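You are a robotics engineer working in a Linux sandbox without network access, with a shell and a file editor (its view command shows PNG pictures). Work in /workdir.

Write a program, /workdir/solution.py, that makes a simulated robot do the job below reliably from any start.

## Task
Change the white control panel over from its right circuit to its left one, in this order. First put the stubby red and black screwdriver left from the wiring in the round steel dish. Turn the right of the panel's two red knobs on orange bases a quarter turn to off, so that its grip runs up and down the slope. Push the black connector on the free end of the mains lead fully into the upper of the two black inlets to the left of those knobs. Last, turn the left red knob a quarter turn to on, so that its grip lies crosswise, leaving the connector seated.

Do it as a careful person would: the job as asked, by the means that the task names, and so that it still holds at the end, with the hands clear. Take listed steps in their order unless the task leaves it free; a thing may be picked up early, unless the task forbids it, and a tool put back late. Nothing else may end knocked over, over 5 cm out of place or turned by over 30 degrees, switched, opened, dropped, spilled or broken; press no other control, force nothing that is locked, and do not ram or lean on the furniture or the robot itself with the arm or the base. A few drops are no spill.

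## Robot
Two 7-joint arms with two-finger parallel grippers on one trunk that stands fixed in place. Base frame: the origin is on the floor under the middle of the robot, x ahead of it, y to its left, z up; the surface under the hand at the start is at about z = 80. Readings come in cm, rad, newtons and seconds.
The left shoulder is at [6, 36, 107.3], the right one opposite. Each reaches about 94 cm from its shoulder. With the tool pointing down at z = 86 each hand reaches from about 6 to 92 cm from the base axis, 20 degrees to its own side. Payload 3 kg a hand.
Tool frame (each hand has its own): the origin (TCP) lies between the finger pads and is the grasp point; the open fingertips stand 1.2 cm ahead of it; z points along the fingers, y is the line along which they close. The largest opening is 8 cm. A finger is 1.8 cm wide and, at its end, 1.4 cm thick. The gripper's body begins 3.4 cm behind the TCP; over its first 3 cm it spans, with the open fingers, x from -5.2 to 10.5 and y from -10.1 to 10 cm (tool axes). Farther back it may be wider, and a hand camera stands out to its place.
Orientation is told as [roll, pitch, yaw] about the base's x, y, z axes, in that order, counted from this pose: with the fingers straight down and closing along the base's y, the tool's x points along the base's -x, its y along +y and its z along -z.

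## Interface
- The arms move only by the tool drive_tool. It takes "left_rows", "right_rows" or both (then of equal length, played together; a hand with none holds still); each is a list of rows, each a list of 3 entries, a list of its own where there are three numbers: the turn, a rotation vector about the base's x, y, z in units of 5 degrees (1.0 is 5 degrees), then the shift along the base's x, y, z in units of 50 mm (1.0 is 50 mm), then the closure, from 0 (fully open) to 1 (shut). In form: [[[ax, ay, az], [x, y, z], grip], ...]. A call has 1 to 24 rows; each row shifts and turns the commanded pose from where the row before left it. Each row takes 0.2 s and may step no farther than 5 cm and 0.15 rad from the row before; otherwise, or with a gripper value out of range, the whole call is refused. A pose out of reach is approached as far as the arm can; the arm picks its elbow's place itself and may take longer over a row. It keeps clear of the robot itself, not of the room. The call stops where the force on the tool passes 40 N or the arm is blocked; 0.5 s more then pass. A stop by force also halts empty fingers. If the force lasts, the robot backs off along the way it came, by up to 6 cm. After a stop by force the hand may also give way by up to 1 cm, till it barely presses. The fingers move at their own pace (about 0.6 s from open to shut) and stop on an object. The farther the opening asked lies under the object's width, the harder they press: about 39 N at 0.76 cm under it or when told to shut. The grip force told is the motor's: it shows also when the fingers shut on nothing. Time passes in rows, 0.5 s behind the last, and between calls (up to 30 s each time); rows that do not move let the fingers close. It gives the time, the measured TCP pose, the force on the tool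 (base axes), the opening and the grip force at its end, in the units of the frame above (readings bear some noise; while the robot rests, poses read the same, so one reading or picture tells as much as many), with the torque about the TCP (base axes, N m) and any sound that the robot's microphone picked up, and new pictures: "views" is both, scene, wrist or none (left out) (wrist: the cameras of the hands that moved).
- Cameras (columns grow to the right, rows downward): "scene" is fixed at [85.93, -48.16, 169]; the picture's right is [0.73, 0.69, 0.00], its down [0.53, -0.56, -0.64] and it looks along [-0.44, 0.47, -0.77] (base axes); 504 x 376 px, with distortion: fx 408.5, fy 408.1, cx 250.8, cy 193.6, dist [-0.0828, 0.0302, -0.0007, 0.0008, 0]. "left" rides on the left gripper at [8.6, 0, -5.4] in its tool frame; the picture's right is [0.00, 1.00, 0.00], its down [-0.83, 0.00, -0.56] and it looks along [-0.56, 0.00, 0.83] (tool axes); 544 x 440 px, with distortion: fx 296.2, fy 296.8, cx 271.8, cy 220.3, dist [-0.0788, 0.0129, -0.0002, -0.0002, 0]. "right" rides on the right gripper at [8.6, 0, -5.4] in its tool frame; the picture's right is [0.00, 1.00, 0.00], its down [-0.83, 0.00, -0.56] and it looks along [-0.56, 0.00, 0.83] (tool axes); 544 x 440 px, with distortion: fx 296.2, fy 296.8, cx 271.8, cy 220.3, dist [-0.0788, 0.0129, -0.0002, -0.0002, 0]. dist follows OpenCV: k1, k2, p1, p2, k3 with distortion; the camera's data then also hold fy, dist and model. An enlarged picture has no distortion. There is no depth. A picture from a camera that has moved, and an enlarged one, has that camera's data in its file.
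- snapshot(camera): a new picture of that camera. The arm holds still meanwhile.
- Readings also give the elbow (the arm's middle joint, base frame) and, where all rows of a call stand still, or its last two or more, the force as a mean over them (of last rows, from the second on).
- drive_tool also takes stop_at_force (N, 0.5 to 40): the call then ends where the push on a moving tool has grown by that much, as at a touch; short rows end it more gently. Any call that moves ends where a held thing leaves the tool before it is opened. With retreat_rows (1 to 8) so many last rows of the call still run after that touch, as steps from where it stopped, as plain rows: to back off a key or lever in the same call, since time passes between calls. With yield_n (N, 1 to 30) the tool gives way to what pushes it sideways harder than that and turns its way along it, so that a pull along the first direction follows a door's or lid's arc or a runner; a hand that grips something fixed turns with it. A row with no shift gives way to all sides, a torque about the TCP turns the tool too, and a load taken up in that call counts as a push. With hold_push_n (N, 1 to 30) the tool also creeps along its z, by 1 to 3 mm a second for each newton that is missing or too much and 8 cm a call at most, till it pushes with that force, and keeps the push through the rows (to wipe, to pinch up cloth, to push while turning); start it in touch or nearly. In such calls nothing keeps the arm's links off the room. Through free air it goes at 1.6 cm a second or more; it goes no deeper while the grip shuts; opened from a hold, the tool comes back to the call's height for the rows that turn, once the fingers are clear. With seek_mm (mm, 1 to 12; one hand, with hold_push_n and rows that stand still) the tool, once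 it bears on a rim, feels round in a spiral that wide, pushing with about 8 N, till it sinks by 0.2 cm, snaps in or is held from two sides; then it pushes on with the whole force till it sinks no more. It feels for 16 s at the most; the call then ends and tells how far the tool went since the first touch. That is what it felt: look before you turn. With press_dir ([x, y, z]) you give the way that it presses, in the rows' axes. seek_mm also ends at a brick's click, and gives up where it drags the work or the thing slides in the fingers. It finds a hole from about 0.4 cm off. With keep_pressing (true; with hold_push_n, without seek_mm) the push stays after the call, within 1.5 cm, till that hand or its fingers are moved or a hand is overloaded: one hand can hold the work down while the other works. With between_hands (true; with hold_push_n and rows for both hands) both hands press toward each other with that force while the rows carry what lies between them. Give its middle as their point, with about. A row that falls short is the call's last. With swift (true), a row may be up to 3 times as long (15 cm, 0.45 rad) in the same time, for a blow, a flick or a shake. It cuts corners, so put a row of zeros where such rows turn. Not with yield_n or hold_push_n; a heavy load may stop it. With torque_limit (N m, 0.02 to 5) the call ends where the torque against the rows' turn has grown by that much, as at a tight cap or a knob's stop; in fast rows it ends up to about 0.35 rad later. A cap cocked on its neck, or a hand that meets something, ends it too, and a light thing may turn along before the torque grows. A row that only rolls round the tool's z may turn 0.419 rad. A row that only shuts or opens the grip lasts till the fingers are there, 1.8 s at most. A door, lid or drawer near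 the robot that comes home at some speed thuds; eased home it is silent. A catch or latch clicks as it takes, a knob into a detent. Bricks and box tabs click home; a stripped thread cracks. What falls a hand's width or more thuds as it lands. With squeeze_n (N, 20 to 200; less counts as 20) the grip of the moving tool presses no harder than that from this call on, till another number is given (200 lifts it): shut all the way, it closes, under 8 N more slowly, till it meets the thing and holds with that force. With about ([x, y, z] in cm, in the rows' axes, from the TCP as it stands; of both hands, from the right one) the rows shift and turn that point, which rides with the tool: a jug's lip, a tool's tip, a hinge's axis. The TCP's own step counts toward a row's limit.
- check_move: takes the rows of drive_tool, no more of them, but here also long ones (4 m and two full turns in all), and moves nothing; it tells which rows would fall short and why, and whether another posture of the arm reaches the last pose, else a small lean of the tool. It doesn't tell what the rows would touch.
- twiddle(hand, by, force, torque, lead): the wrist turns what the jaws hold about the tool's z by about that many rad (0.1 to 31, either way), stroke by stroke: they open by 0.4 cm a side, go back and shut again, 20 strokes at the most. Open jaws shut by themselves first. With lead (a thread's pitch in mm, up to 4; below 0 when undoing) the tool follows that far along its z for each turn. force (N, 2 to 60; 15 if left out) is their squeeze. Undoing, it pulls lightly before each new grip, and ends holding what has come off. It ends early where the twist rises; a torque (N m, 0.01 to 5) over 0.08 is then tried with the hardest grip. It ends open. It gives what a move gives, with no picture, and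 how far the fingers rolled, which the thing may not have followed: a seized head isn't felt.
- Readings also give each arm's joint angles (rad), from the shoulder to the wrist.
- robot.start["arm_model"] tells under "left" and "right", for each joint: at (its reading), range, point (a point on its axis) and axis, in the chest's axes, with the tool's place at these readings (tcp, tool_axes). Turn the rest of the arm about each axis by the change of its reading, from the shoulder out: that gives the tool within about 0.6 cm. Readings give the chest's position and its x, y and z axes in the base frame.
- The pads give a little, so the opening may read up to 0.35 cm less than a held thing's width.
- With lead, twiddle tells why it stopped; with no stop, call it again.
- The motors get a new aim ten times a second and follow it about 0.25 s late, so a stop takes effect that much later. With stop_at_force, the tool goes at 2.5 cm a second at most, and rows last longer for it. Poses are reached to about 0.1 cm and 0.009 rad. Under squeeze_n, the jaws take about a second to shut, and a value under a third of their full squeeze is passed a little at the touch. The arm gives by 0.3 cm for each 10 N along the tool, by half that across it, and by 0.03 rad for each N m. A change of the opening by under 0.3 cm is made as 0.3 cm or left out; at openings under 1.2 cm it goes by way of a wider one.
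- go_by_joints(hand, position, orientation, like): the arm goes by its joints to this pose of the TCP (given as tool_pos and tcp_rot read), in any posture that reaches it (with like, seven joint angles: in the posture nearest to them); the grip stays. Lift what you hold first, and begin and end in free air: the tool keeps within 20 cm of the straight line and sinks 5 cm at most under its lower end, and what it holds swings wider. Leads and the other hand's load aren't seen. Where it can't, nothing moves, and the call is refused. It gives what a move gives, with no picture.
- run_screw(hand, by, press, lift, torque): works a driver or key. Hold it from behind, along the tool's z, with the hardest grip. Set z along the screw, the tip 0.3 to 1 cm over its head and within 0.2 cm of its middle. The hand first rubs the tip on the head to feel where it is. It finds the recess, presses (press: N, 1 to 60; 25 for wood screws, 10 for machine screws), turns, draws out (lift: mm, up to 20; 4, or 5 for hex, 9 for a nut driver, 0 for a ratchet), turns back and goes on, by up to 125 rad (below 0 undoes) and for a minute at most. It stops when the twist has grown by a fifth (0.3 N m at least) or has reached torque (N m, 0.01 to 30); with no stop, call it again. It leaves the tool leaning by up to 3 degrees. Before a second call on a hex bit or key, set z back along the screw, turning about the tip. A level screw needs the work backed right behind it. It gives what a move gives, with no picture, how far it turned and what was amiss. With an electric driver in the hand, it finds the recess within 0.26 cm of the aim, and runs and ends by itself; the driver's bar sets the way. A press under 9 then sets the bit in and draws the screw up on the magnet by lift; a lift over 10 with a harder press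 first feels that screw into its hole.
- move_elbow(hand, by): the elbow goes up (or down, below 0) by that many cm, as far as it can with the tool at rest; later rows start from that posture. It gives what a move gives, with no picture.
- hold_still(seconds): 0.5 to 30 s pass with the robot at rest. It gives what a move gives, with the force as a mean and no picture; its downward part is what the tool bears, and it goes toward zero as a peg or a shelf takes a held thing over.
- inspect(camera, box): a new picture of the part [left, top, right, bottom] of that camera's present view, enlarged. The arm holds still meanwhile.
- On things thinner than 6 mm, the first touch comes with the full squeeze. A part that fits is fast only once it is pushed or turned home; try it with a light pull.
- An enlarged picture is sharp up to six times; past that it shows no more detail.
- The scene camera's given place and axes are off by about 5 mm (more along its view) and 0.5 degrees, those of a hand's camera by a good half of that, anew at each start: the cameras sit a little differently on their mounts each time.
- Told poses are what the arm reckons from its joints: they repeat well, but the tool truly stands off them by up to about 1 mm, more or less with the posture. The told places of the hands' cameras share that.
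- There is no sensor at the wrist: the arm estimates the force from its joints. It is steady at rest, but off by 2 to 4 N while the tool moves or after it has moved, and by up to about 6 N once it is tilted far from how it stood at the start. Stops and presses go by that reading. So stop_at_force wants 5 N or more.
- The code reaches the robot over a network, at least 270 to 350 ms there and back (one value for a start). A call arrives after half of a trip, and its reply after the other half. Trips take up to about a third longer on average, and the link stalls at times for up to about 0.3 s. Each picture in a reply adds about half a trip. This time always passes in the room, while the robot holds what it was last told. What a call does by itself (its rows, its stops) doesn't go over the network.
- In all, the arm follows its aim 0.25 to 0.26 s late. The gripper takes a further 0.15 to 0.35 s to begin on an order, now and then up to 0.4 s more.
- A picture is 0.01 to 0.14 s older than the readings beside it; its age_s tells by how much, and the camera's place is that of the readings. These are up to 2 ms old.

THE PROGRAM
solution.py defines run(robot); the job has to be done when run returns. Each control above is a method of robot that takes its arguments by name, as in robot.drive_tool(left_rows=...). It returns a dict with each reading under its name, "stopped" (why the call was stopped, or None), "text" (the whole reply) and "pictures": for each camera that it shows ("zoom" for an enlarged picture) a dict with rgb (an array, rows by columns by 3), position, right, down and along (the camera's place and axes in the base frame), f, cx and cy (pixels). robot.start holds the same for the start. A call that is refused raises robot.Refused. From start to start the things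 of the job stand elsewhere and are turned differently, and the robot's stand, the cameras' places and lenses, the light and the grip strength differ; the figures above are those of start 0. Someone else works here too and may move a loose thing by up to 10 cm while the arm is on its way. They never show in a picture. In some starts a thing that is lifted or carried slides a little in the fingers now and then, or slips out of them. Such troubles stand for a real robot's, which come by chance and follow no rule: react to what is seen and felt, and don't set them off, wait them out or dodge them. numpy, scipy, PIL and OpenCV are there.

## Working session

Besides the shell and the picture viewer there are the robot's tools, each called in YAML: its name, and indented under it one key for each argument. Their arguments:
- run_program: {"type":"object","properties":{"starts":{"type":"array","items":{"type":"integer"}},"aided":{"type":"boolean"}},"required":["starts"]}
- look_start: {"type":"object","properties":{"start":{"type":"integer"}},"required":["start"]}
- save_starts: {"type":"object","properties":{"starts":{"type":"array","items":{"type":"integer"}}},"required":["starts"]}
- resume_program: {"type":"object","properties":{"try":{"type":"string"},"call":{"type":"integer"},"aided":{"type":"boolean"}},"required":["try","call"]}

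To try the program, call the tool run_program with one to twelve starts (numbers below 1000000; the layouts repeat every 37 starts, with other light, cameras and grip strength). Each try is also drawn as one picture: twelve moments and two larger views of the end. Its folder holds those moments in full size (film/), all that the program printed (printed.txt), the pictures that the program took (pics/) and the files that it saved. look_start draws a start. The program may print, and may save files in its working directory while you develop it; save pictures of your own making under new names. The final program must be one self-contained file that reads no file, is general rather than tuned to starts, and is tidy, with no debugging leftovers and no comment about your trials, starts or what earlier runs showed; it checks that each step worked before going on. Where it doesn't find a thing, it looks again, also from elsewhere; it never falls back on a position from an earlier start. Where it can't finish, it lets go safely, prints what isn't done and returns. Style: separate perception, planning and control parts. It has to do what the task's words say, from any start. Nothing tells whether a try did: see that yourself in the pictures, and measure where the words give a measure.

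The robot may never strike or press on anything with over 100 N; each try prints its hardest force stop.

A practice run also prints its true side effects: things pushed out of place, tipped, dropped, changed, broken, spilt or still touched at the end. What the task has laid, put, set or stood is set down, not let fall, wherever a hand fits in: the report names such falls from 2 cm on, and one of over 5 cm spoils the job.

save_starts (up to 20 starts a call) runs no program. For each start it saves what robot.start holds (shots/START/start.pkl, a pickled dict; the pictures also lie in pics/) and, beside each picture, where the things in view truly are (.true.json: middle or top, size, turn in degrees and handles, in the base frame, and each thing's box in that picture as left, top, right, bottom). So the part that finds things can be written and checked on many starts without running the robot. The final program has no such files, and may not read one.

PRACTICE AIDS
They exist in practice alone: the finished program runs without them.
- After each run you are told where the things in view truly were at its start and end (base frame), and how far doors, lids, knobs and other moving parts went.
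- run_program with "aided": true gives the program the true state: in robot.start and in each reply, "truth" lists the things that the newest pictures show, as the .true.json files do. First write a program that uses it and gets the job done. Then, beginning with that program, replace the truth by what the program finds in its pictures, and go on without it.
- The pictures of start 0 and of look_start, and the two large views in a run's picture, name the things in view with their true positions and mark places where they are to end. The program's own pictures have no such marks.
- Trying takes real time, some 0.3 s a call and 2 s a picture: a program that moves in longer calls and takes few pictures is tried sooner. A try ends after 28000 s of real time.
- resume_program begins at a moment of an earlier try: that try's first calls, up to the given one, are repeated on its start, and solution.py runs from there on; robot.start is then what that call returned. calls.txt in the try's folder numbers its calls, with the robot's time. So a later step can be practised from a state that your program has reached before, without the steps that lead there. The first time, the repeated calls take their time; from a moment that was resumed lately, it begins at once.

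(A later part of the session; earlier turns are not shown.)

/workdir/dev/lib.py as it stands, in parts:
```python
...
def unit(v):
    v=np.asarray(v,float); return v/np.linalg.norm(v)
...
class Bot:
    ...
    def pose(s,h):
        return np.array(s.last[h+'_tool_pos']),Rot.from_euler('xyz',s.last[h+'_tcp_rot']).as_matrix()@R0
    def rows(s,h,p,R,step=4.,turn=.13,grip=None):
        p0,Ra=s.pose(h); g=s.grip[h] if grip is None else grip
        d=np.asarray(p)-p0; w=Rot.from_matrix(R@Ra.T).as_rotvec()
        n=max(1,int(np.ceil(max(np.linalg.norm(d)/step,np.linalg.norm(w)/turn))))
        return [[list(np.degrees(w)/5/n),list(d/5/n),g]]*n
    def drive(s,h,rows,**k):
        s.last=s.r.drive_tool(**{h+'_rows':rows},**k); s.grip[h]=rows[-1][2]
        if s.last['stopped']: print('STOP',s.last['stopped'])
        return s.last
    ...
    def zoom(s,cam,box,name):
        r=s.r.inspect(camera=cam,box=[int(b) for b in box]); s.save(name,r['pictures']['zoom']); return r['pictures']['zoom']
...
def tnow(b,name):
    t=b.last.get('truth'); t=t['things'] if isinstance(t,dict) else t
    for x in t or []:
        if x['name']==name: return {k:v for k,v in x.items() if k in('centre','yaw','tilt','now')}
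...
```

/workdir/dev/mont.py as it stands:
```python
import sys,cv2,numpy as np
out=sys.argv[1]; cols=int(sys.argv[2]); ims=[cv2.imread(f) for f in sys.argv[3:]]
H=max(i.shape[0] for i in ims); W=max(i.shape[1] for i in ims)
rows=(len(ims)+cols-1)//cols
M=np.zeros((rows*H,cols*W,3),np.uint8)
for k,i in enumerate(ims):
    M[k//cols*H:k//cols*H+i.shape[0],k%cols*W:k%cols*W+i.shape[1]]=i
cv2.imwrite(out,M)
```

View /workdir/viz/m.png

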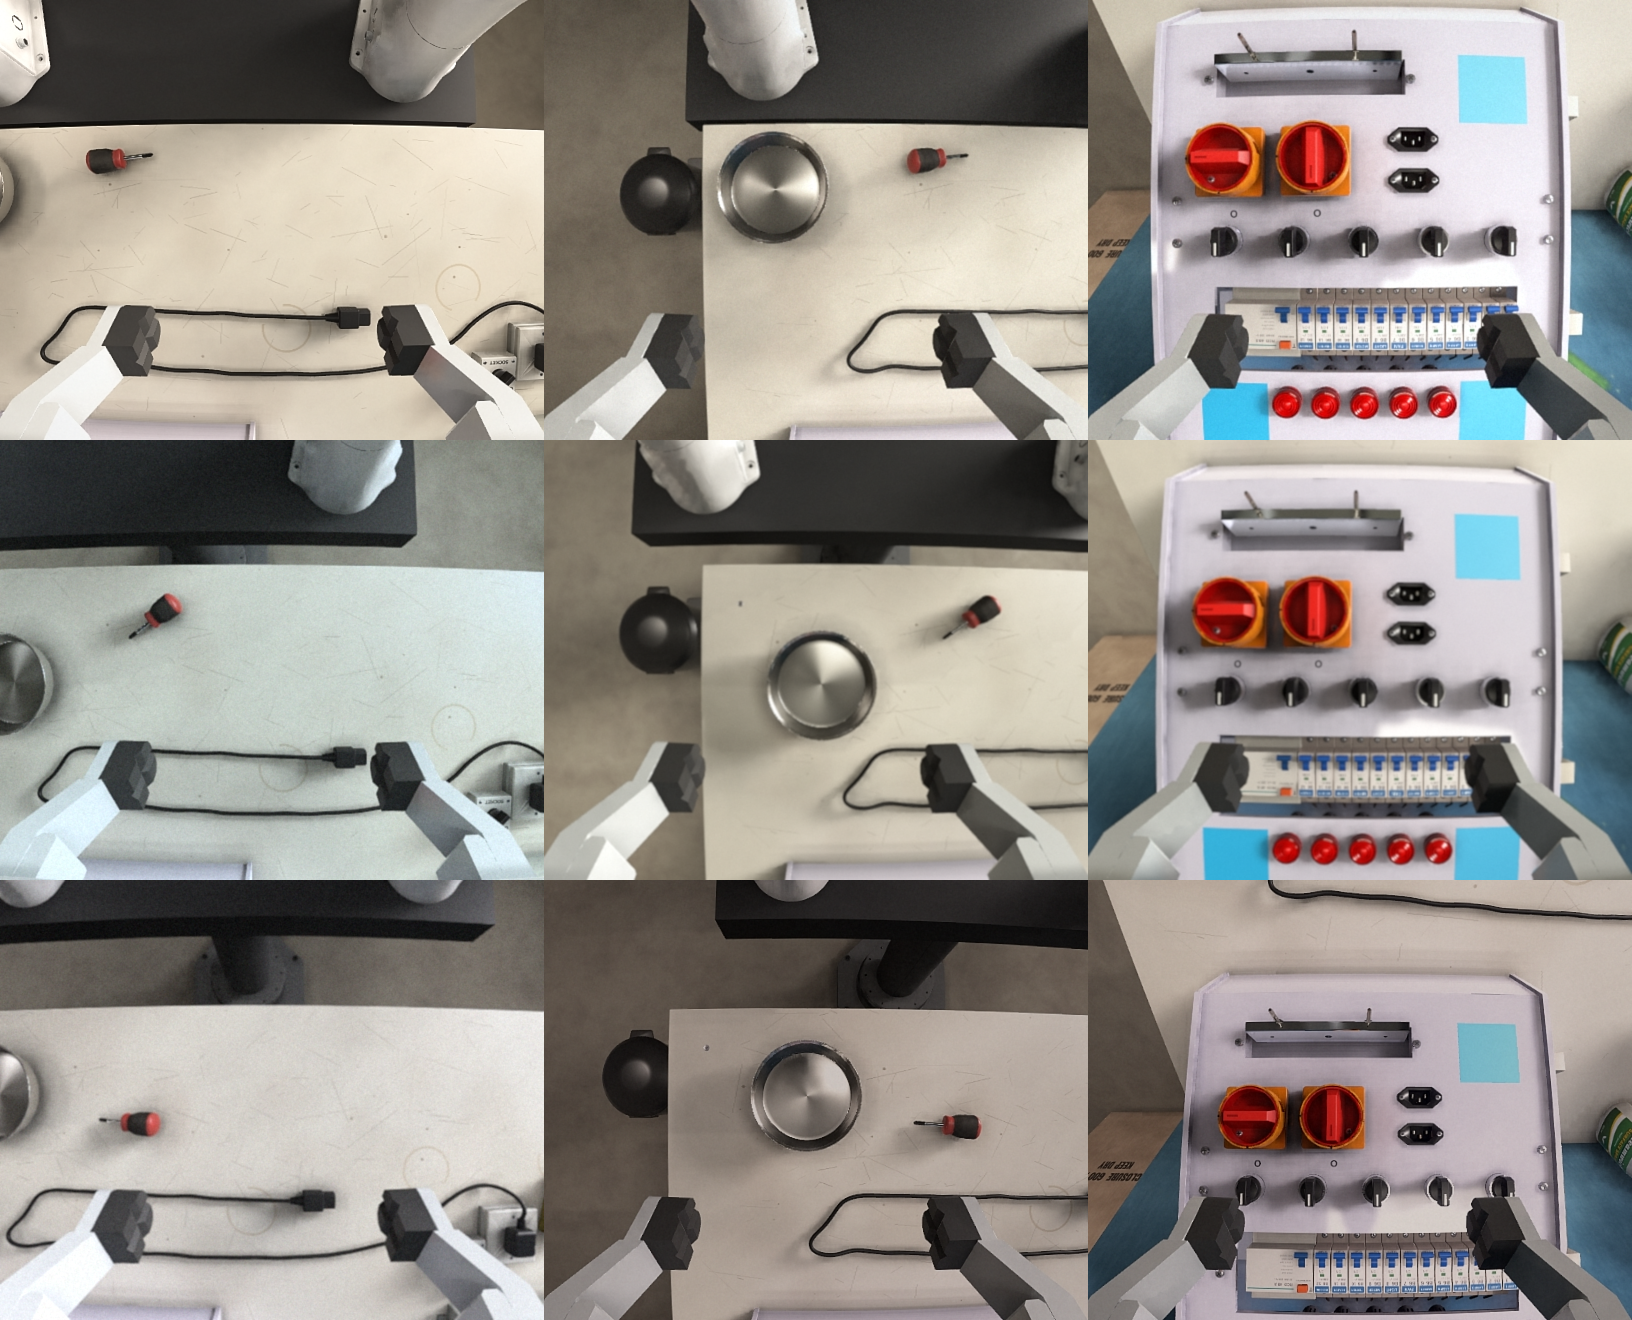

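```bash
cd /workdir; ls runs/006_start0 runs/007_start0 runs/009_start0 runs/004_start0; python dev/mont.py viz/m.png 3 runs/007_start0/a4z.png runs/007_start0/b0.png runs/007_start0/b1.png runs/007_start0/b2z.png runs/007_start0/b3.png runs/007_start0/a6z.png runs/004_start0/a_inlet_z.png runs/004_start0/c_con_z.png runs/004_start0/d_con_z.png
```

```text
runs/004_start0:
a_inlet.pkl
a_inlet.png
a_inlet_z.pkl
a_inlet_z.png
b_knob.pkl
b_knob.png
b_knob_z.pkl
b_knob_z.png
c_con.pkl
c_con.png
c_con_z.pkl
c_con_z.png
calls.txt
d_con.pkl
d_con.png
d_con_z.pkl
d_con_z.png
e_hand.pkl
e_hand.png
f_scene.pkl
f_scene.png
film
film.png
pics
printed.txt
solution.py

runs/006_start0:
a0.pkl
a0.png
a1.pkl
a1.png
a2z.pkl
a2z.png
a3z.pkl
a3z.png
a4z.pkl
a4z.png
b0.pkl
b0.png
calls.txt
film
film.png
pics
printed.txt
s0.pkl
s0.png
solution.py

runs/007_start0:
a4z.pkl
a4z.png
a5.pkl
a5.png
a6.pkl
a6.png
a6z.pkl
a6z.png
b0.pkl
b0.png
b1.pkl
b1.png
b2z.pkl
b2z.png
b3.pkl
b3.png
calls.txt
film
film.png
pics
printed.txt
s0.pkl
s0.png
solution.py

runs/009_start0:
a8z.pkl
a8z.png
a9z.pkl
a9z.png
calls.txt
film
film.png
k0.pkl
k0.png
k1.pkl
k1.png
k2.pkl
k2.png
k3.pkl
k3.png
pics
printed.txt
solution.py
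```

View /workdir/viz/m.png

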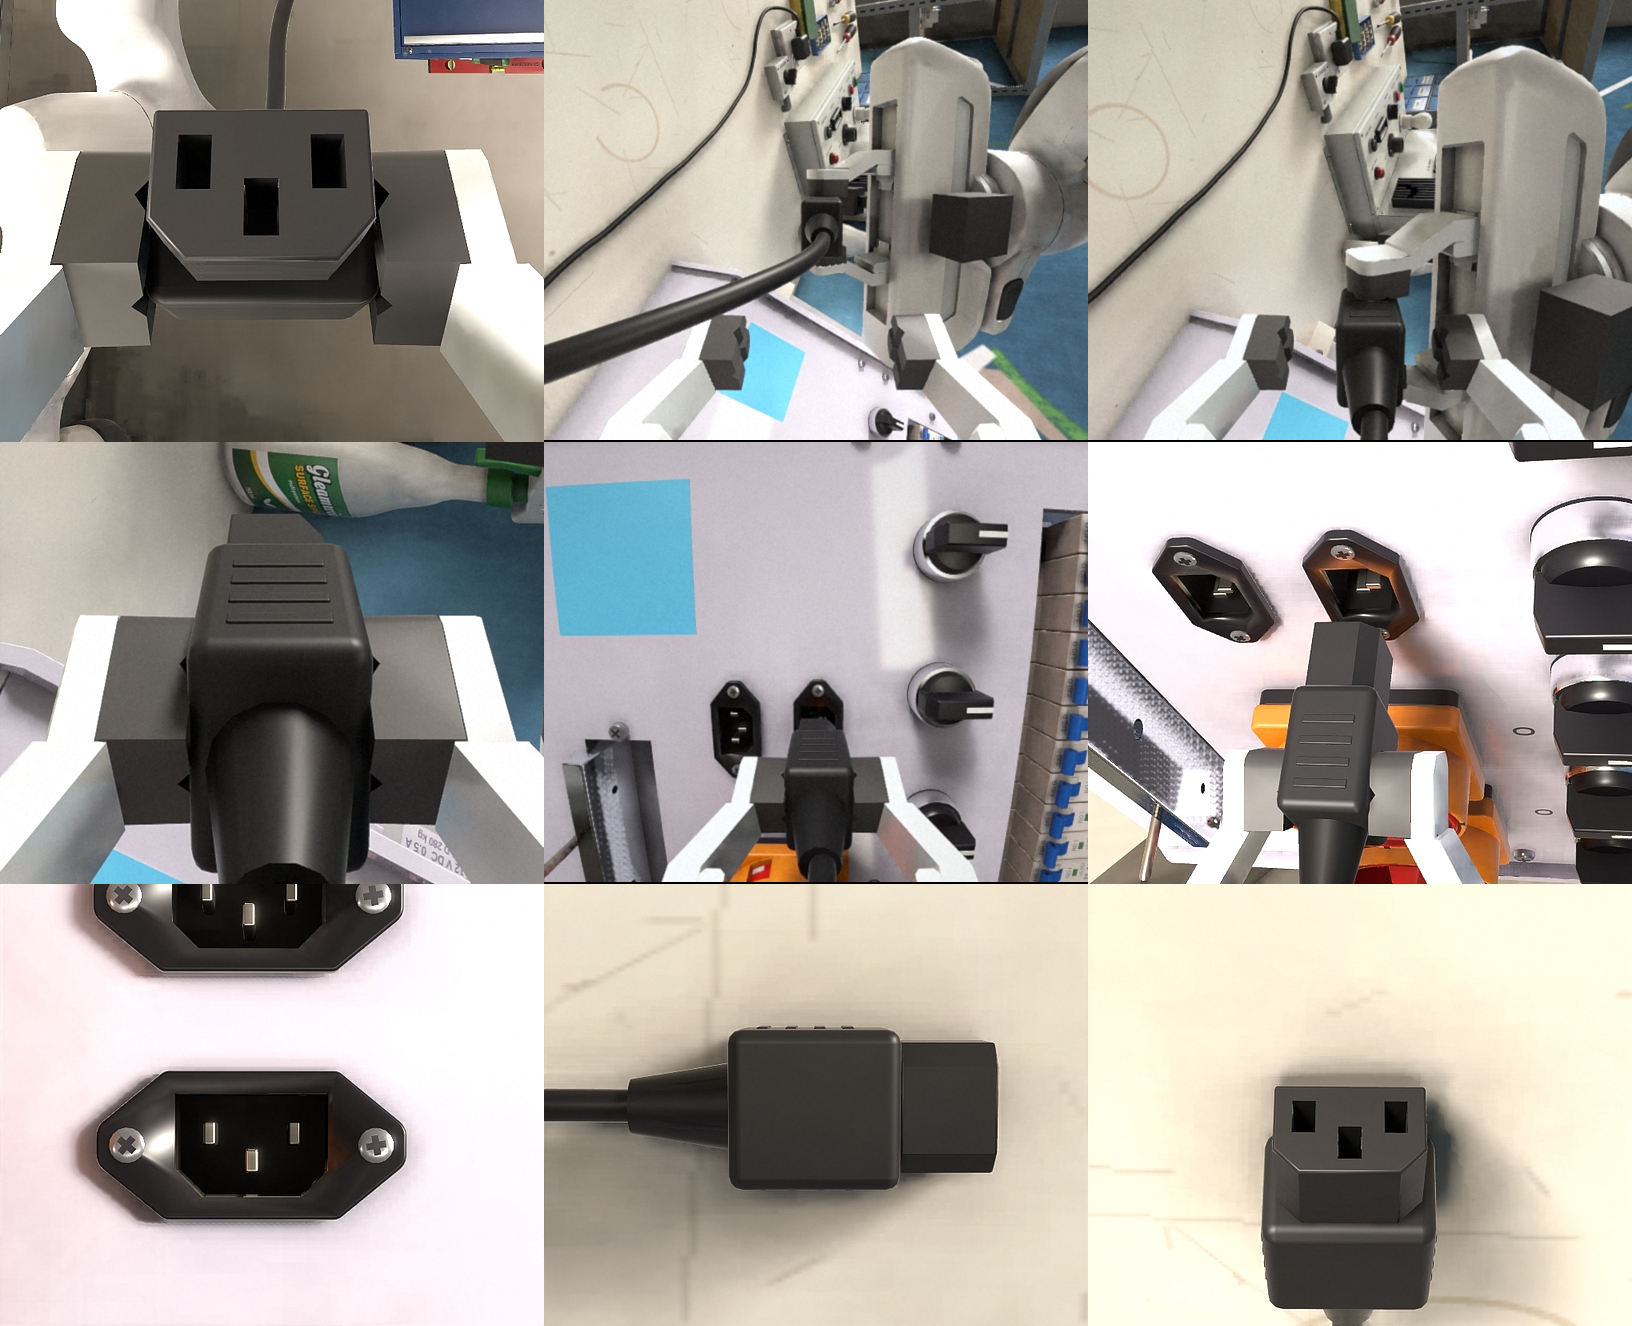

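```bash
cd /workdir; cat > dev/e8.py <<'EOF'
def run(robot):
    b=Bot(robot); b.grip={'left':0.4,'right':1.0}
    n=unit([np.sin(np.radians(44)),0,-np.cos(np.radians(44))]); Y=np.array([0,1.,0]); u=np.cross(n,Y)
    p0,R=b.pose('right')
    def mv(p,Rr,**k):
        b.drive('right',b.rows('right',p,Rr,step=k.pop('step',1.0)),**k)
    def rep(tag):
        d=b.pose('right')[0]-p0
        print(tag,'depth %.2f s %.2f t %.2f'%(d@n,d@Y,d@u),'F',np.round([np.array(b.last['right_ft_force'])@v for v in (n,Y,u)],1),'t',b.last['clock'])
    for ds,dt in [(0.1,0),(-0.1,0),(0,0.1),(0,-0.1),(0.2,0),(-0.2,0),(0,0.2),(0,-0.2),(0.25,0.25),(-0.25,-0.25)]:
        o=ds*Y+dt*u
        mv(p0+o+0.8*n,R); mv(p0+o+0.8*n,R)
        mv(p0+o+2.3*n,R,step=0.15,stop_at_force=14); rep('plain %.2f %.2f'%(ds,dt))
        if (b.pose('right')[0]-p0)@n<1.8:
            b.drive('right',[[[0,0,0],[0,0,0],1]]*3,hold_push_n=18,seek_mm=5,press_dir=list(n)); rep('   seek')
        p=b.pose('right')[0]
        mv(p-2.2*n,R,step=0.5); mv(p0,R)
        print('   ',tnow(b,'mains lead connector'))
    b.zoom('left',[192,160,352,280],'a8z')
EOF
cat dev/lib.py dev/e8.py > solution.py
```

```text
(no output)
```

resume_program:
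  try: "007_start0"
  call: 22
  aided: true

```text
start 0: the program ran to its end; ended at 211 s after 60 calls; force stops 0; side effects: lead connector is still touched; lead cord is still touched; picture: runs/011_start0/film.png
truly, at the start (base frame, cm): stubby screwdriver middle [24.4, -9.1, 81.6], turned 99.0 degrees; steel parts dish middle [28.9, -32.8, 82.1], turned 91.0 degrees; right isolator knob middle [74.1, -22.6, 100.6], turned to 90.0 degrees (shut 0.0, open 90.0); mains lead connector middle [47.8, 24.4, 81.0], turned 0.0 degrees; upper power inlet middle [77.4, -4.9, 99.6], turned -90.0 degrees; left isolator knob middle [74.0, -14.3, 100.6], turned to 0.0 degrees (shut 0.0, open 90.0); first selector knob middle [80.0, 3.6, 105.3], turned to 0.0 degrees (shut 0.0, open 45.0); first breaker switch middle [85.2, 4.4, 109.5], turned to -0.0 degrees (shut 0.0, open 76.0); second breaker switch middle [85.2, 2.6, 109.5], turned to -0.0 degrees (shut 0.0, open 76.0); third breaker switch middle [85.2, 0.8, 109.5], turned to -0.0 degrees (shut 0.0, open 76.0); fourth breaker switch middle [85.2, -1.0, 109.5], turned to -0.0 degrees (shut 0.0, open 76.0); second selector knob middle [80.0, -3.1, 105.3], turned to 0.0 degrees (shut 0.0, open 45.0); fifth breaker switch middle [85.2, -2.8, 109.5], turned to -0.0 degrees (shut 0.0, open 76.0); sixth breaker switch middle [85.2, -4.6, 109.5], turned to -0.0 degrees (shut 0.0, open 76.0); seventh breaker switch middle [85.2, -6.4, 109.5], turned to -0.0 degrees (shut 0.0, open 76.0); fifth selector knob middle [80.0, -23.2, 105.3], turned to 0.0 degrees (shut 0.0, open 45.0)
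truly, at the end (base frame, cm): stubby screwdriver middle [24.4, -9.1, 81.6], turned 99.0 degrees; steel parts dish middle [28.9, -32.8, 82.1], turned 91.0 degrees; right isolator knob middle [74.1, -22.6, 100.6], turned to 90.0 degrees (shut 0.0, open 90.0); mains lead connector middle [73.4, -5.1, 103.6], turned -92.0 degrees; upper power inlet middle [77.4, -4.9, 99.6], turned -90.0 degrees; left isolator knob middle [74.0, -14.3, 100.6], turned to 0.0 degrees (shut 0.0, open 90.0); second selector knob middle [80.0, -3.1, 105.3], turned to 0.0 degrees (shut 0.0, open 45.0); third selector knob middle [80.0, -9.8, 105.3], turned to 0.0 degrees (shut 0.0, open 45.0); first selector knob middle [80.0, 3.6, 105.3], turned to 0.0 degrees (shut 0.0, open 45.0); sixth breaker switch middle [85.2, -4.6, 109.5], turned to -0.0 degrees (shut 0.0, open 76.0); seventh breaker switch middle [85.2, -6.4, 109.5], turned to -0.0 degrees (shut 0.0, open 76.0); fourth selector knob middle [80.0, -16.5, 105.3], turned to 0.0 degrees (shut 0.0, open 45.0); fifth breaker switch middle [85.2, -2.8, 109.5], turned to -0.0 degrees (shut 0.0, open 76.0); eighth breaker switch middle [85.2, -8.2, 109.5], turned to -0.0 degrees (shut 0.0, open 76.0); fourth breaker switch middle [85.2, -1.0, 109.5], turned to -0.0 degrees (shut 0.0, open 76.0); ninth breaker switch middle [85.2, -10.0, 109.5], turned to -0.0 degrees (shut 0.0, open 76.0)
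truly, parts that move: right isolator knob turns from 0 (shut) to 90 (open) degrees: 90 at the start, 90 to 90 on the way, 90 at the end; left isolator knob turns from 0 (shut) to 90 (open) degrees: 0 at the start, 0 to 0 on the way, 0 at the end; first selector knob turns from 0 (shut) to 45 (open) degrees: 0 at the start, 0 to 0 on the way, 0 at the end; first breaker switch turns from 0 (shut) to 76 (open) degrees: -0 at the start, -0 to -0 on the way, -0 at the end; second breaker switch turns from 0 (shut) to 76 (open) degrees: -0 at the start, -0 to -0 on the way, -0 at the end; third breaker switch turns from 0 (shut) to 76 (open) degrees: -0 at the start, -0 to -0 on the way, -0 at the end; fourth breaker switch turns from 0 (shut) to 76 (open) degrees: -0 at the start, -0 to -0 on the way, -0 at the end; second selector knob turns from 0 (shut) to 45 (open) degrees: 0 at the start, 0 to 0 on the way, 0 at the end
 sides; the commanded pose is now the measured one
   seek depth 2.88 s -0.01 t 0.06 F [-2.6 -0.9 -0.7] t 109.5
    {'centre': [73.5, -5.0, 103.6], 'yaw': -90.0, 'tilt': 44}
STOP stopped in row 10 (right hand): the force on the tool changed by as much as was asked; the commanded pose now lies on the row's line, as far along as the tool got
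plain -0.20 0.00 depth 1.35 s -0.26 t -0.04 F [-1.7 -1.6  0.4] t 117.4
STOP stopped in row 3 (right hand): it sank and bears again, or is held from two sides; the commanded pose is now the measured one
   seek depth 2.87 s 0.11 t -0.01 F [-2.3 -2.5  0.7] t 127.6
    {'centre': [73.4, -5.0, 103.6], 'yaw': -90.0, 'tilt': 44}
STOP stopped in row 9 (right hand): the force on the tool changed by as much as was asked; the commanded pose now lies on the row's line, as far along as the tool got
plain 0.00 0.20 depth 1.35 s 0.06 t 0.23 F [-3.8 -1.3  1.6] t 135.4
STOP stopped in row 3 (right hand): it sank and bears again, or is held from two sides; the commanded pose is now the measured one
   seek depth 2.89 s 0.19 t 0.10 F [-2.5 -2.3 -0.9] t 148.4
    {'centre': [73.4, -4.9, 103.7], 'yaw': -91.0, 'tilt': 44}
STOP stopped in row 10 (right hand): the force on the tool changed by as much as was asked; the commanded pose now lies on the row's line, as far along as the tool got
plain 0.00 -0.20 depth 1.34 s -0.02 t -0.18 F [-0.9 -1.8  0.3] t 156.6
STOP stopped in row 3 (right hand): it sank and bears again, or is held from two sides; the commanded pose is now the measured one
   seek depth 1.58 s 0.08 t -0.18 F [-2.1 -2.4 -0.6] t 164.5
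    {'centre': [73.5, -4.9, 103.7], 'yaw': -91.0, 'tilt': 44}
STOP stopped in row 9 (right hand): the force on the tool changed by as much as was asked; the commanded pose now lies on the row's line, as far along as the tool got
plain 0.25 0.25 depth 1.35 s 0.35 t 0.30 F [-1.8 -2.4 -0.2] t 172.2
STOP stopped in row 3 (right hand): it sank and bears again, or is held from two sides; the commanded pose is now the measured one
   seek depth 2.94 s 0.15 t 0.02 F [-2.3 -2.8  0.7] t 182.0
    {'centre': [73.4, -5.1, 103.6], 'yaw': -91.0, 'tilt': 44}
STOP stopped in row 10 (right hand): the force on the tool changed by as much as was asked; the commanded pose now lies on the row's line, as far along as the tool got
plain -0.25 -0.25 depth 1.35 s -0.30 t -0.18 F [-0.8 -1.4 -0. ] t 190.0
   seek depth 1.39 s -0.87 t -0.03 F [-6.6 -2.8  0.5] t 207.2
    {'centre': [73.5, -5.1, 103.6], 'yaw': -92.0, 'tilt': 45}
```

```bash
cd /workdir; grep -v '^STOP' runs/011_start0/printed.txt; cat runs/011_start0/calls.txt | tail -40 | cut -c1-200
```

```text
plain 0.10 0.00 depth 1.89 s 0.11 t 0.05 F [-10.5  -5.3  -0.6] t 45.8
    {'centre': [73.5, -4.9, 103.6], 'yaw': -90.0, 'tilt': 44}
plain -0.10 0.00 depth 1.31 s -0.14 t 0.06 F [-0.8 -2.8  1.5] t 53.8
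   seek depth 2.91 s 0.08 t 0.04 F [-0.2 -2.3  0.6] t 58.9
    {'centre': [73.5, -5.0, 103.6], 'yaw': -90.0, 'tilt': 44}
plain 0.00 0.10 depth 1.34 s 0.00 t 0.16 F [-0.7 -2.4 -1.1] t 66.8
   seek depth 2.87 s 0.07 t -0.01 F [-2.9 -2.6  0.6] t 78.4
    {'centre': [73.5, -4.9, 103.6], 'yaw': -90.0, 'tilt': 44}
plain 0.00 -0.10 depth 1.35 s -0.04 t -0.11 F [-1.2 -1.5  0. ] t 86.2
   seek depth 2.89 s 0.01 t -0.03 F [-1.3 -0.7  1. ] t 92.0
    {'centre': [73.4, -5.0, 103.6], 'yaw': -90.0, 'tilt': 44}
plain 0.20 0.00 depth 1.32 s 0.24 t 0.09 F [-1.8 -1.7 -0.5] t 99.8
   seek depth 2.88 s -0.01 t 0.06 F [-2.6 -0.9 -0.7] t 109.5
    {'centre': [73.5, -5.0, 103.6], 'yaw': -90.0, 'tilt': 44}
plain -0.20 0.00 depth 1.35 s -0.26 t -0.04 F [-1.7 -1.6  0.4] t 117.4
   seek depth 2.87 s 0.11 t -0.01 F [-2.3 -2.5  0.7] t 127.6
    {'centre': [73.4, -5.0, 103.6], 'yaw': -90.0, 'tilt': 44}
plain 0.00 0.20 depth 1.35 s 0.06 t 0.23 F [-3.8 -1.3  1.6] t 135.4
   seek depth 2.89 s 0.19 t 0.10 F [-2.5 -2.3 -0.9] t 148.4
    {'centre': [73.4, -4.9, 103.7], 'yaw': -91.0, 'tilt': 44}
plain 0.00 -0.20 depth 1.34 s -0.02 t -0.18 F [-0.9 -1.8  0.3] t 156.6
   seek depth 1.58 s 0.08 t -0.18 F [-2.1 -2.4 -0.6] t 164.5
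    {'centre': [73.5, -4.9, 103.7], 'yaw': -91.0, 'tilt': 44}
plain 0.25 0.25 depth 1.35 s 0.35 t 0.30 F [-1.8 -2.4 -0.2] t 172.2
   seek depth 2.94 s 0.15 t 0.02 F [-2.3 -2.8  0.7] t 182.0
    {'centre': [73.4, -5.1, 103.6], 'yaw': -91.0, 'tilt': 44}
plain -0.25 -0.25 depth 1.35 s -0.30 t -0.18 F [-0.8 -1.4 -0. ] t 190.0
   seek depth 1.39 s -0.87 t -0.03 F [-6.6 -2.8  0.5] t 207.2
    {'centre': [73.5, -5.1, 103.6], 'yaw': -92.0, 'tilt': 45}
43 92.0 s drive_tool
44 93.9 s drive_tool
45 95.0 s drive_tool
46 96.0 s drive_tool
47 97.1 s drive_tool
48 99.8 s drive_tool
49 109.5 s drive_tool
50 111.4 s drive_tool
51 112.4 s drive_tool
52 113.5 s drive_tool
53 114.6 s drive_tool
54 117.4 s drive_tool
55 127.6 s drive_tool
56 129.5 s drive_tool
57 130.5 s drive_tool
58 131.6 s drive_tool
59 132.7 s drive_tool
60 135.4 s drive_tool
61 148.4 s drive_tool
62 150.3 s drive_tool
63 151.5 s drive_tool
64 152.6 s drive_tool
65 153.7 s drive_tool
66 156.6 s drive_tool
67 164.5 s drive_tool
68 166.3 s drive_tool
69 167.4 s drive_tool
70 168.4 s drive_tool
71 169.6 s drive_tool
72 172.2 s drive_tool
73 182.0 s drive_tool
74 183.8 s drive_tool
75 184.9 s drive_tool
76 186.0 s drive_tool
77 187.2 s drive_tool
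78 190.0 s drive_tool
79 207.2 s drive_tool
80 209.1 s drive_tool
81 210.2 s drive_tool
82 210.5 s inspect
```

```bash
cd /workdir; python - <<'EOF'
import pickle,numpy as np
from scipy.spatial.transform import Rotation as Rot
R0=np.diag([-1.,1,-1])
for s in (0,1,2,3,7,16):
    st=pickle.load(open(f'shots/{s}/start.pkl','rb'))
    for h in ('left','right'):
        p=st['pictures'][h]; R=Rot.from_euler('xyz',st[h+'_tcp_rot']).as_matrix()@R0
        print(s,h,np.round(R.T@(np.array(p['position'])-st[h+'_tool_pos']),2),np.round(R.T@p['along'],3),np.round(R.T@p['right'],3),p['f'],p['cx'],p['cy'],p['rgb'].shape,st[h+'_width'])
print({k:(v if k!='rgb' else v.dtype) for k,v in p.items()})
print(st.keys()); print(st['arm_model']['right'])
EOF
python - <<'EOF'
import cv2,numpy as np
ims=[cv2.imread(f'/workdir/runs/010_start{s}/fing_{h}.png') for s in (0,4,13) for h in('left','right')]
print(ims[0].shape)
im=np.vstack([np.hstack([cv2.resize(i[100:340,:],None,fx=1.5,fy=1.5,interpolation=cv2.INTER_CUBIC) for i in ims[k:k+2]]) for k in (0,2,4)])
cv2.imwrite('/workdir/viz/m.png',im)
EOF
```

```text
0 left [ 8.59  0.11 -5.38] [-0.563 -0.     0.826] [-0.001  1.    -0.   ] 296.2 271.8 220.3 (440, 544, 3) 8.01
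0 right [ 8.84 -0.02 -5.35] [-0.564 -0.001  0.826] [-0.001  1.     0.001] 296.2 271.8 220.3 (440, 544, 3) 8.01
1 left [ 8.6   0.12 -5.39] [-0.561  0.001  0.828] [ 0.001  1.    -0.001] 296.2 271.8 220.3 (440, 544, 3) 7.99
1 right [ 8.77 -0.03 -5.38] [-0.56   0.001  0.828] [0.001 1.    0.   ] 296.2 271.8 220.3 (440, 544, 3) 7.99
2 left [ 8.65  0.09 -5.41] [-0.562 -0.001  0.827] [-0.001  1.     0.001] 296.2 271.8 220.3 (440, 544, 3) 8.01
2 right [ 8.75 -0.06 -5.38] [-0.562 -0.002  0.827] [-0.001  1.     0.002] 296.2 271.8 220.3 (440, 544, 3) 8.01
3 left [ 8.74  0.03 -5.36] [-0.564 -0.     0.826] [-0.  1.  0.] 296.2 271.8 220.3 (440, 544, 3) 7.99
3 right [ 8.69 -0.16 -5.35] [-0.563 -0.     0.826] [-0.  1.  0.] 296.2 271.8 220.3 (440, 544, 3) 7.99
7 left [ 8.69 -0.09 -5.39] [-0.563 -0.001  0.827] [-0.002  1.    -0.001] 296.2 271.8 220.3 (440, 544, 3) 7.99
7 right [ 8.47 -0.07 -5.33] [-0.563 -0.001  0.826] [-0.001  1.     0.   ] 296.2 271.8 220.3 (440, 544, 3) 7.99
16 left [ 8.7   0.03 -5.39] [-0.562  0.001  0.827] [ 0.     1.    -0.001] 296.2 271.8 220.3 (440, 544, 3) 8.01
16 right [ 8.64 -0.16 -5.36] [-0.562  0.     0.827] [-0.  1. -0.] 296.2 271.8 220.3 (440, 544, 3) 8.01
{'position': array([ 39.7 , -30.34, 135.11]), 'right': array([2.e-04, 1.e+00, 5.e-04]), 'down': array([ 8.258e-01, -5.000e-04,  5.639e-01]), 'along': array([ 5.639e-01,  3.000e-04, -8.258e-01]), 'f': 296.2, 'cx': 271.8, 'cy': 220.3, 'fy': 296.8, 'dist': array([-0.0788,  0.0129, -0.0002, -0.0002,  0.    ]), 'model': 'radial', 'age_s': 0.12, 'rgb': dtype('uint8')}
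dict_keys(['stopped', 'text', 'clock', 'left_tool_pos', 'left_tcp_rot', 'left_ft_force', 'left_ft_torque', 'left_width', 'left_grasp_force', 'left_joint angles', 'left_elbow', 'right_tool_pos', 'right_tcp_rot', 'right_ft_force', 'right_ft_torque', 'right_width', 'right_grasp_force', 'right_joint angles', 'right_elbow', 'chest position', 'chest axes', 'pictures', 'arm_model'])
{'at': [0.03718, -0.37525, 0.07645, 1.87955, 0.02793, 1.6345, 0.11065], 'range': [[-2.86234, 2.86234], [-1.72788, 1.72788], [-2.86234, 2.86234], [0.10472, 3.03687], [-2.86234, 2.86234], [-0.57596, 3.12414], [-3.64774, 2.07694]], 'point': [[6.0, -36.0, 0.0], [6.0, -36.0, 0.0], [-5.57, -36.43, 29.4], [2.05, -35.52, 32.42], [39.58, -31.13, 43.16], [39.58, -31.13, 43.16], [48.34, -30.16, 32.47]], 'axis': [[0.0, 0.0, 1.0], [-0.0372, 0.9993, 0.0], [-0.3662, -0.0136, 0.9304], [-0.1081, 0.9937, -0.028], [0.9918, 0.1098, 0.0654], [-0.11, 0.9939, -0.0002], [0.0017, 0.0, -1.0]], 'slides': [False, False, False, False, False, False, False], 'tcp': [48.36, -30.16, 22.47], 'tool_axes': [[-1.0, 0.0005, -0.0017], [0.0005, 1.0, 0.0], [0.0017, 0.0, -1.0]]}
(442, 544, 3)
```

View /workdir/viz/m.png

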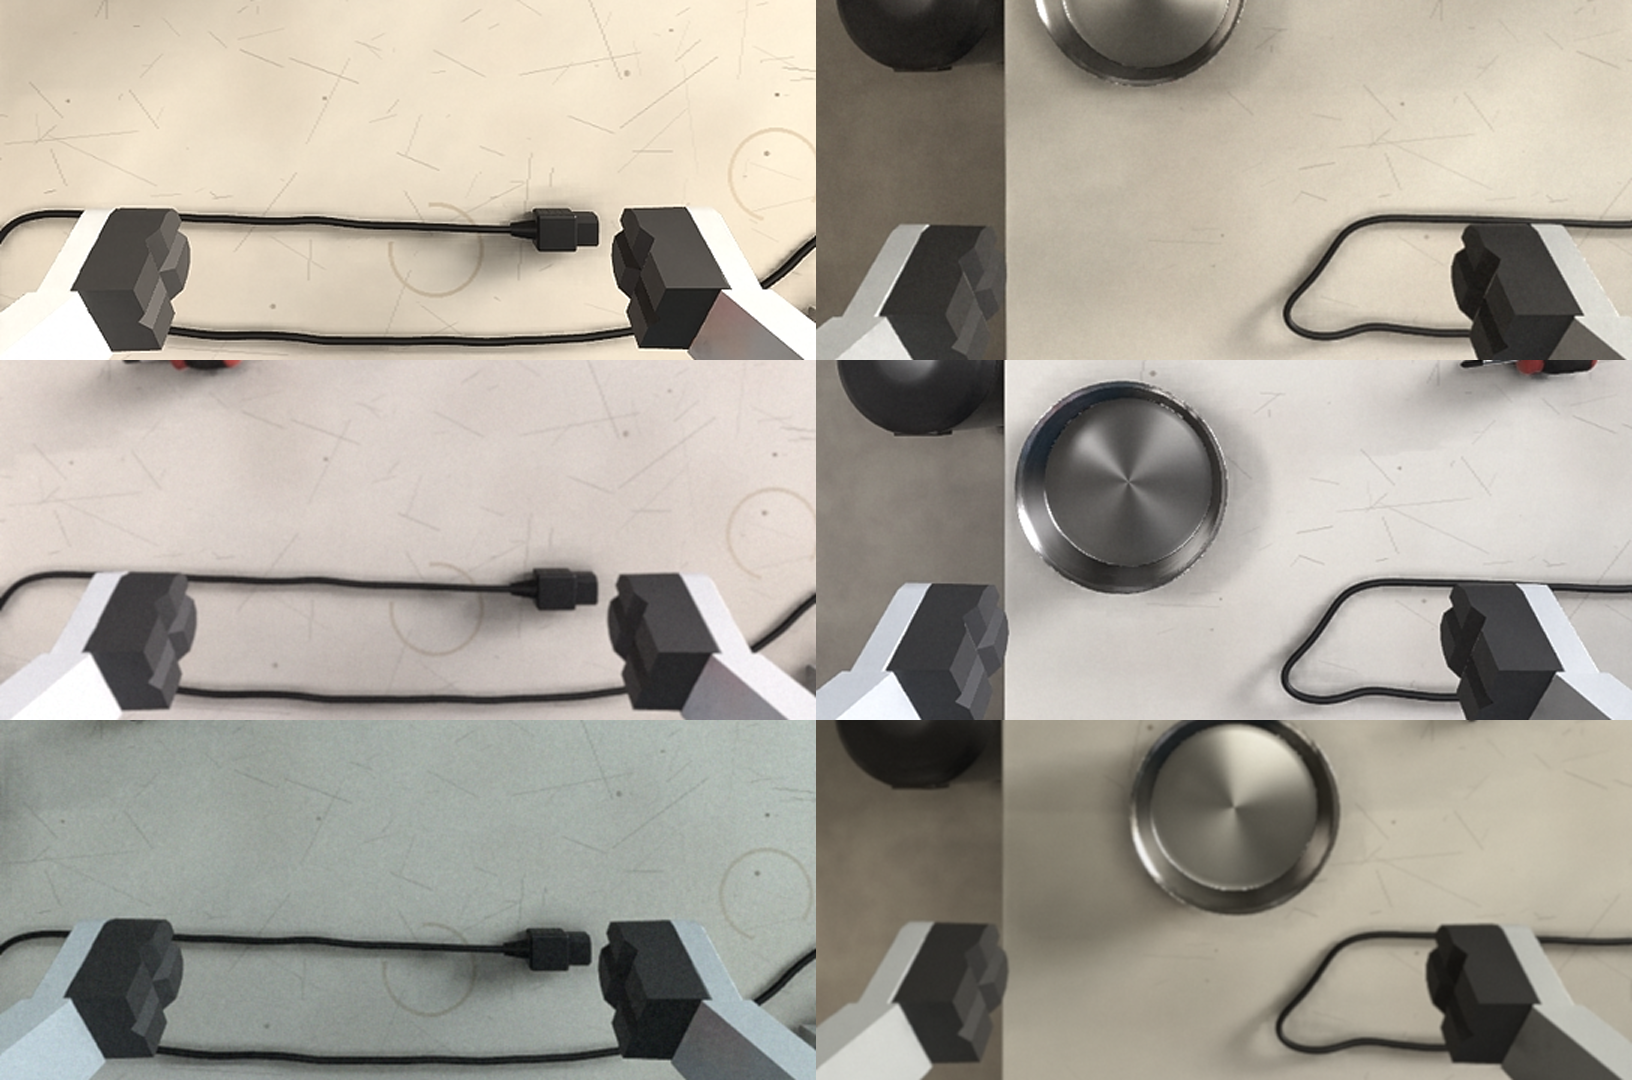

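```bash
cd /workdir; python - <<'EOF'
import pickle,numpy as np,glob
from scipy.spatial.transform import Rotation as Rot
np.set_printoptions(suppress=True,linewidth=150)
R0=np.diag([-1.,1,-1])
for f in sorted(glob.glob('runs/010_start0/*.pkl'))+sorted(glob.glob('runs/010_start4/*.pkl'))+sorted(glob.glob('runs/007_start0/*.pkl'))+sorted(glob.glob('runs/009_start0/*.pkl')):
    if 'truth' in f: continue
    p,st=pickle.load(open(f,'rb'))
    for h in ('left','right'):
        R=Rot.from_euler('xyz',st[h+'_tcp_rot']).as_matrix()@R0
        m=R.T@(np.array(p['position'])-st[h+'_tool_pos'])
        if np.linalg.norm(m-[8.6,0,-5.4])<1: print(f[5:],h,np.round(m,2),'world',np.round(R@(m-[8.6,0,-5.4]),2),np.round(R.T@p['along'],3),np.round(R.T@p['right'],3))
EOF
```

```text
010_start0/dish.pkl right [ 8.78  0.03 -5.28] world [-0.22  0.03 -0.04] [-0.564 -0.005  0.826] [-0.001  1.     0.005]
010_start0/fing_left.pkl left [ 8.51  0.13 -5.51] world [0.14 0.13 0.04] [-0.562 -0.001  0.827] [-0.     1.     0.001]
010_start0/fing_right.pkl right [ 8.7  -0.03 -5.2 ] world [-0.19 -0.03 -0.11] [-0.563  0.     0.826] [ 0.  1. -0.]
010_start0/panel0.pkl right [ 8.8   0.   -5.35] world [-0.19  0.   -0.09] [-0.563 -0.001  0.826] [-0.001  1.     0.001]
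010_start0/panel0z.pkl right [ 8.8   0.   -5.33] world [-0.18  0.   -0.11] [-0.563 -0.002  0.827] [-0.001  1.     0.001]
010_start0/panel1.pkl right [ 8.82 -0.02 -5.4 ] world [-0.22 -0.02 -0.03] [-0.563 -0.001  0.826] [0.    1.    0.001]
010_start0/panel1z.pkl right [ 8.82 -0.01 -5.41] world [-0.22 -0.02 -0.02] [-0.563 -0.001  0.826] [0.    1.    0.001]
010_start0/panel2.pkl right [ 8.8  -0.02 -5.33] world [-0.2  -0.   -0.05] [-0.562  0.     0.827] [-0.  1. -0.]
010_start0/panel2z.pkl right [ 8.8  -0.02 -5.34] world [-0.2  -0.   -0.04] [-0.562  0.     0.827] [ 0.  1. -0.]
010_start0/sd.pkl right [ 8.8  -0.01 -5.29] world [-0.23 -0.01 -0.02] [-0.566  0.001  0.825] [-0.     1.    -0.001]
010_start0/survey_left.pkl left [ 8.51  0.13 -5.52] world [0.14 0.13 0.05] [-0.562 -0.001  0.827] [-0.     1.     0.001]
010_start0/survey_right.pkl right [ 8.71 -0.03 -5.19] world [-0.2  -0.03 -0.11] [-0.563  0.     0.826] [ 0.  1. -0.]
010_start4/dish.pkl right [ 8.58  0.15 -5.31] world [-0.02  0.15 -0.09] [-0.562 -0.003  0.827] [-0.001  1.     0.003]
010_start4/fing_left.pkl left [ 8.56 -0.01 -5.42] world [ 0.04 -0.01 -0.01] [-0.564 -0.     0.826] [0. 1. 0.]
010_start4/fing_right.pkl right [ 8.61  0.16 -5.38] world [-0.02  0.16 -0.01] [-0.563  0.001  0.827] [ 0.  1. -0.]
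010_start4/panel0.pkl right [ 8.67  0.2  -5.31] world [-0.07  0.2  -0.08] [-0.561 -0.     0.827] [0.002 1.    0.001]
010_start4/panel0z.pkl right [ 8.67  0.19 -5.32] world [-0.07  0.19 -0.07] [-0.561 -0.     0.828] [0.001 1.    0.001]
010_start4/panel1.pkl right [ 8.61  0.19 -5.28] world [-0.01  0.22 -0.06] [-0.563  0.001  0.827] [ 0.001  1.    -0.   ]
010_start4/panel1z.pkl right [ 8.62  0.21 -5.28] world [-0.02  0.24 -0.05] [-0.563  0.001  0.827] [ 0.001  1.    -0.   ]
010_start4/panel2.pkl right [ 8.63  0.16 -5.31] world [-0.03  0.18 -0.04] [-0.563  0.001  0.827] [ 0.001  1.    -0.   ]
010_start4/panel2z.pkl right [ 8.63  0.16 -5.31] world [-0.03  0.18 -0.04] [-0.563  0.001  0.827] [ 0.001  1.    -0.   ]
010_start4/sd.pkl right [ 8.62  0.19 -5.32] world [-0.05  0.19 -0.07] [-0.564  0.     0.826] [-0.  1. -0.]
010_start4/survey_left.pkl left [ 8.54  0.   -5.42] world [ 0.05  0.   -0.02] [-0.564 -0.     0.826] [0. 1. 0.]
010_start4/survey_right.pkl right [ 8.61  0.16 -5.38] world [-0.02  0.16 -0.01] [-0.563  0.001  0.827] [ 0.     1.    -0.001]
007_start0/a4z.pkl left [ 8.72  0.01 -5.46] world [ 0.08  0.1  -0.04] [-0.562 -0.001  0.827] [-0.001  1.     0.001]
007_start0/a5.pkl left [ 8.75 -0.04 -5.52] world [ 0.07  0.18 -0.02] [-0.563  0.     0.827] [-0.  1. -0.]
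007_start0/a6.pkl left [ 8.73 -0.05 -5.42] world [ 0.01  0.13 -0.04] [-0.563 -0.001  0.826] [-0.002  1.    -0.   ]
007_start0/a6z.pkl left [ 8.74 -0.04 -5.44] world [ 0.01  0.14 -0.03] [-0.563 -0.001  0.826] [-0.002  1.    -0.   ]
007_start0/b0.pkl right [ 8.79 -0.17 -5.34] world [-0.21  0.04 -0.15] [-0.563 -0.002  0.826] [-0.001  1.     0.002]
007_start0/b1.pkl right [ 8.82 -0.1  -5.44] world [-0.24 -0.03 -0.05] [-0.563  0.     0.827] [0.001 1.    0.   ]
007_start0/b2z.pkl right [ 8.81 -0.1  -5.44] world [-0.22 -0.02 -0.05] [-0.563  0.001  0.827] [ 0.001  1.    -0.001]
007_start0/b3.pkl right [ 8.65 -0.19 -5.5 ] world [-0.22  0.   -0.05] [-0.563 -0.     0.827] [-0.001  1.    -0.   ]
009_start0/a8z.pkl left [ 8.73 -0.05 -5.42] world [ 0.01  0.14 -0.05] [-0.562  0.001  0.827] [-0.     1.    -0.001]
009_start0/a9z.pkl left [ 8.7  -0.03 -5.42] world [ 0.01  0.1  -0.02] [-0.563 -0.001  0.827] [-0.002  1.    -0.   ]
009_start0/k0.pkl right [ 8.66  0.21 -5.52] world [-0.23 -0.06 -0.05] [-0.562 -0.003  0.827] [-0.003  1.     0.002]
009_start0/k1.pkl right [ 8.55  0.25 -5.47] world [-0.23  0.05 -0.12] [-0.562 -0.001  0.827] [0.001 1.    0.001]
009_start0/k2.pkl right [ 8.62  0.16 -5.52] world [-0.2  -0.02 -0.02] [-0.562  0.     0.827] [-0.  1. -0.]
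009_start0/k3.pkl right [ 8.47 -0.07 -5.53] world [-0.18  0.05 -0.  ] [-0.561  0.001  0.828] [-0.     1.    -0.001]
```

```bash
cd /workdir; python dev/mont.py viz/m.png 3 runs/004_start0/b_knob_z.png runs/009_start0/k0.png runs/009_start0/k1.png runs/009_start0/k2.png runs/009_start0/k3.png runs/010_start4/panel1z.png runs/010_start8/panel0z.png runs/010_start22/panel2z.png runs/010_start16/panel1z.png
```

```text
(no output)
```

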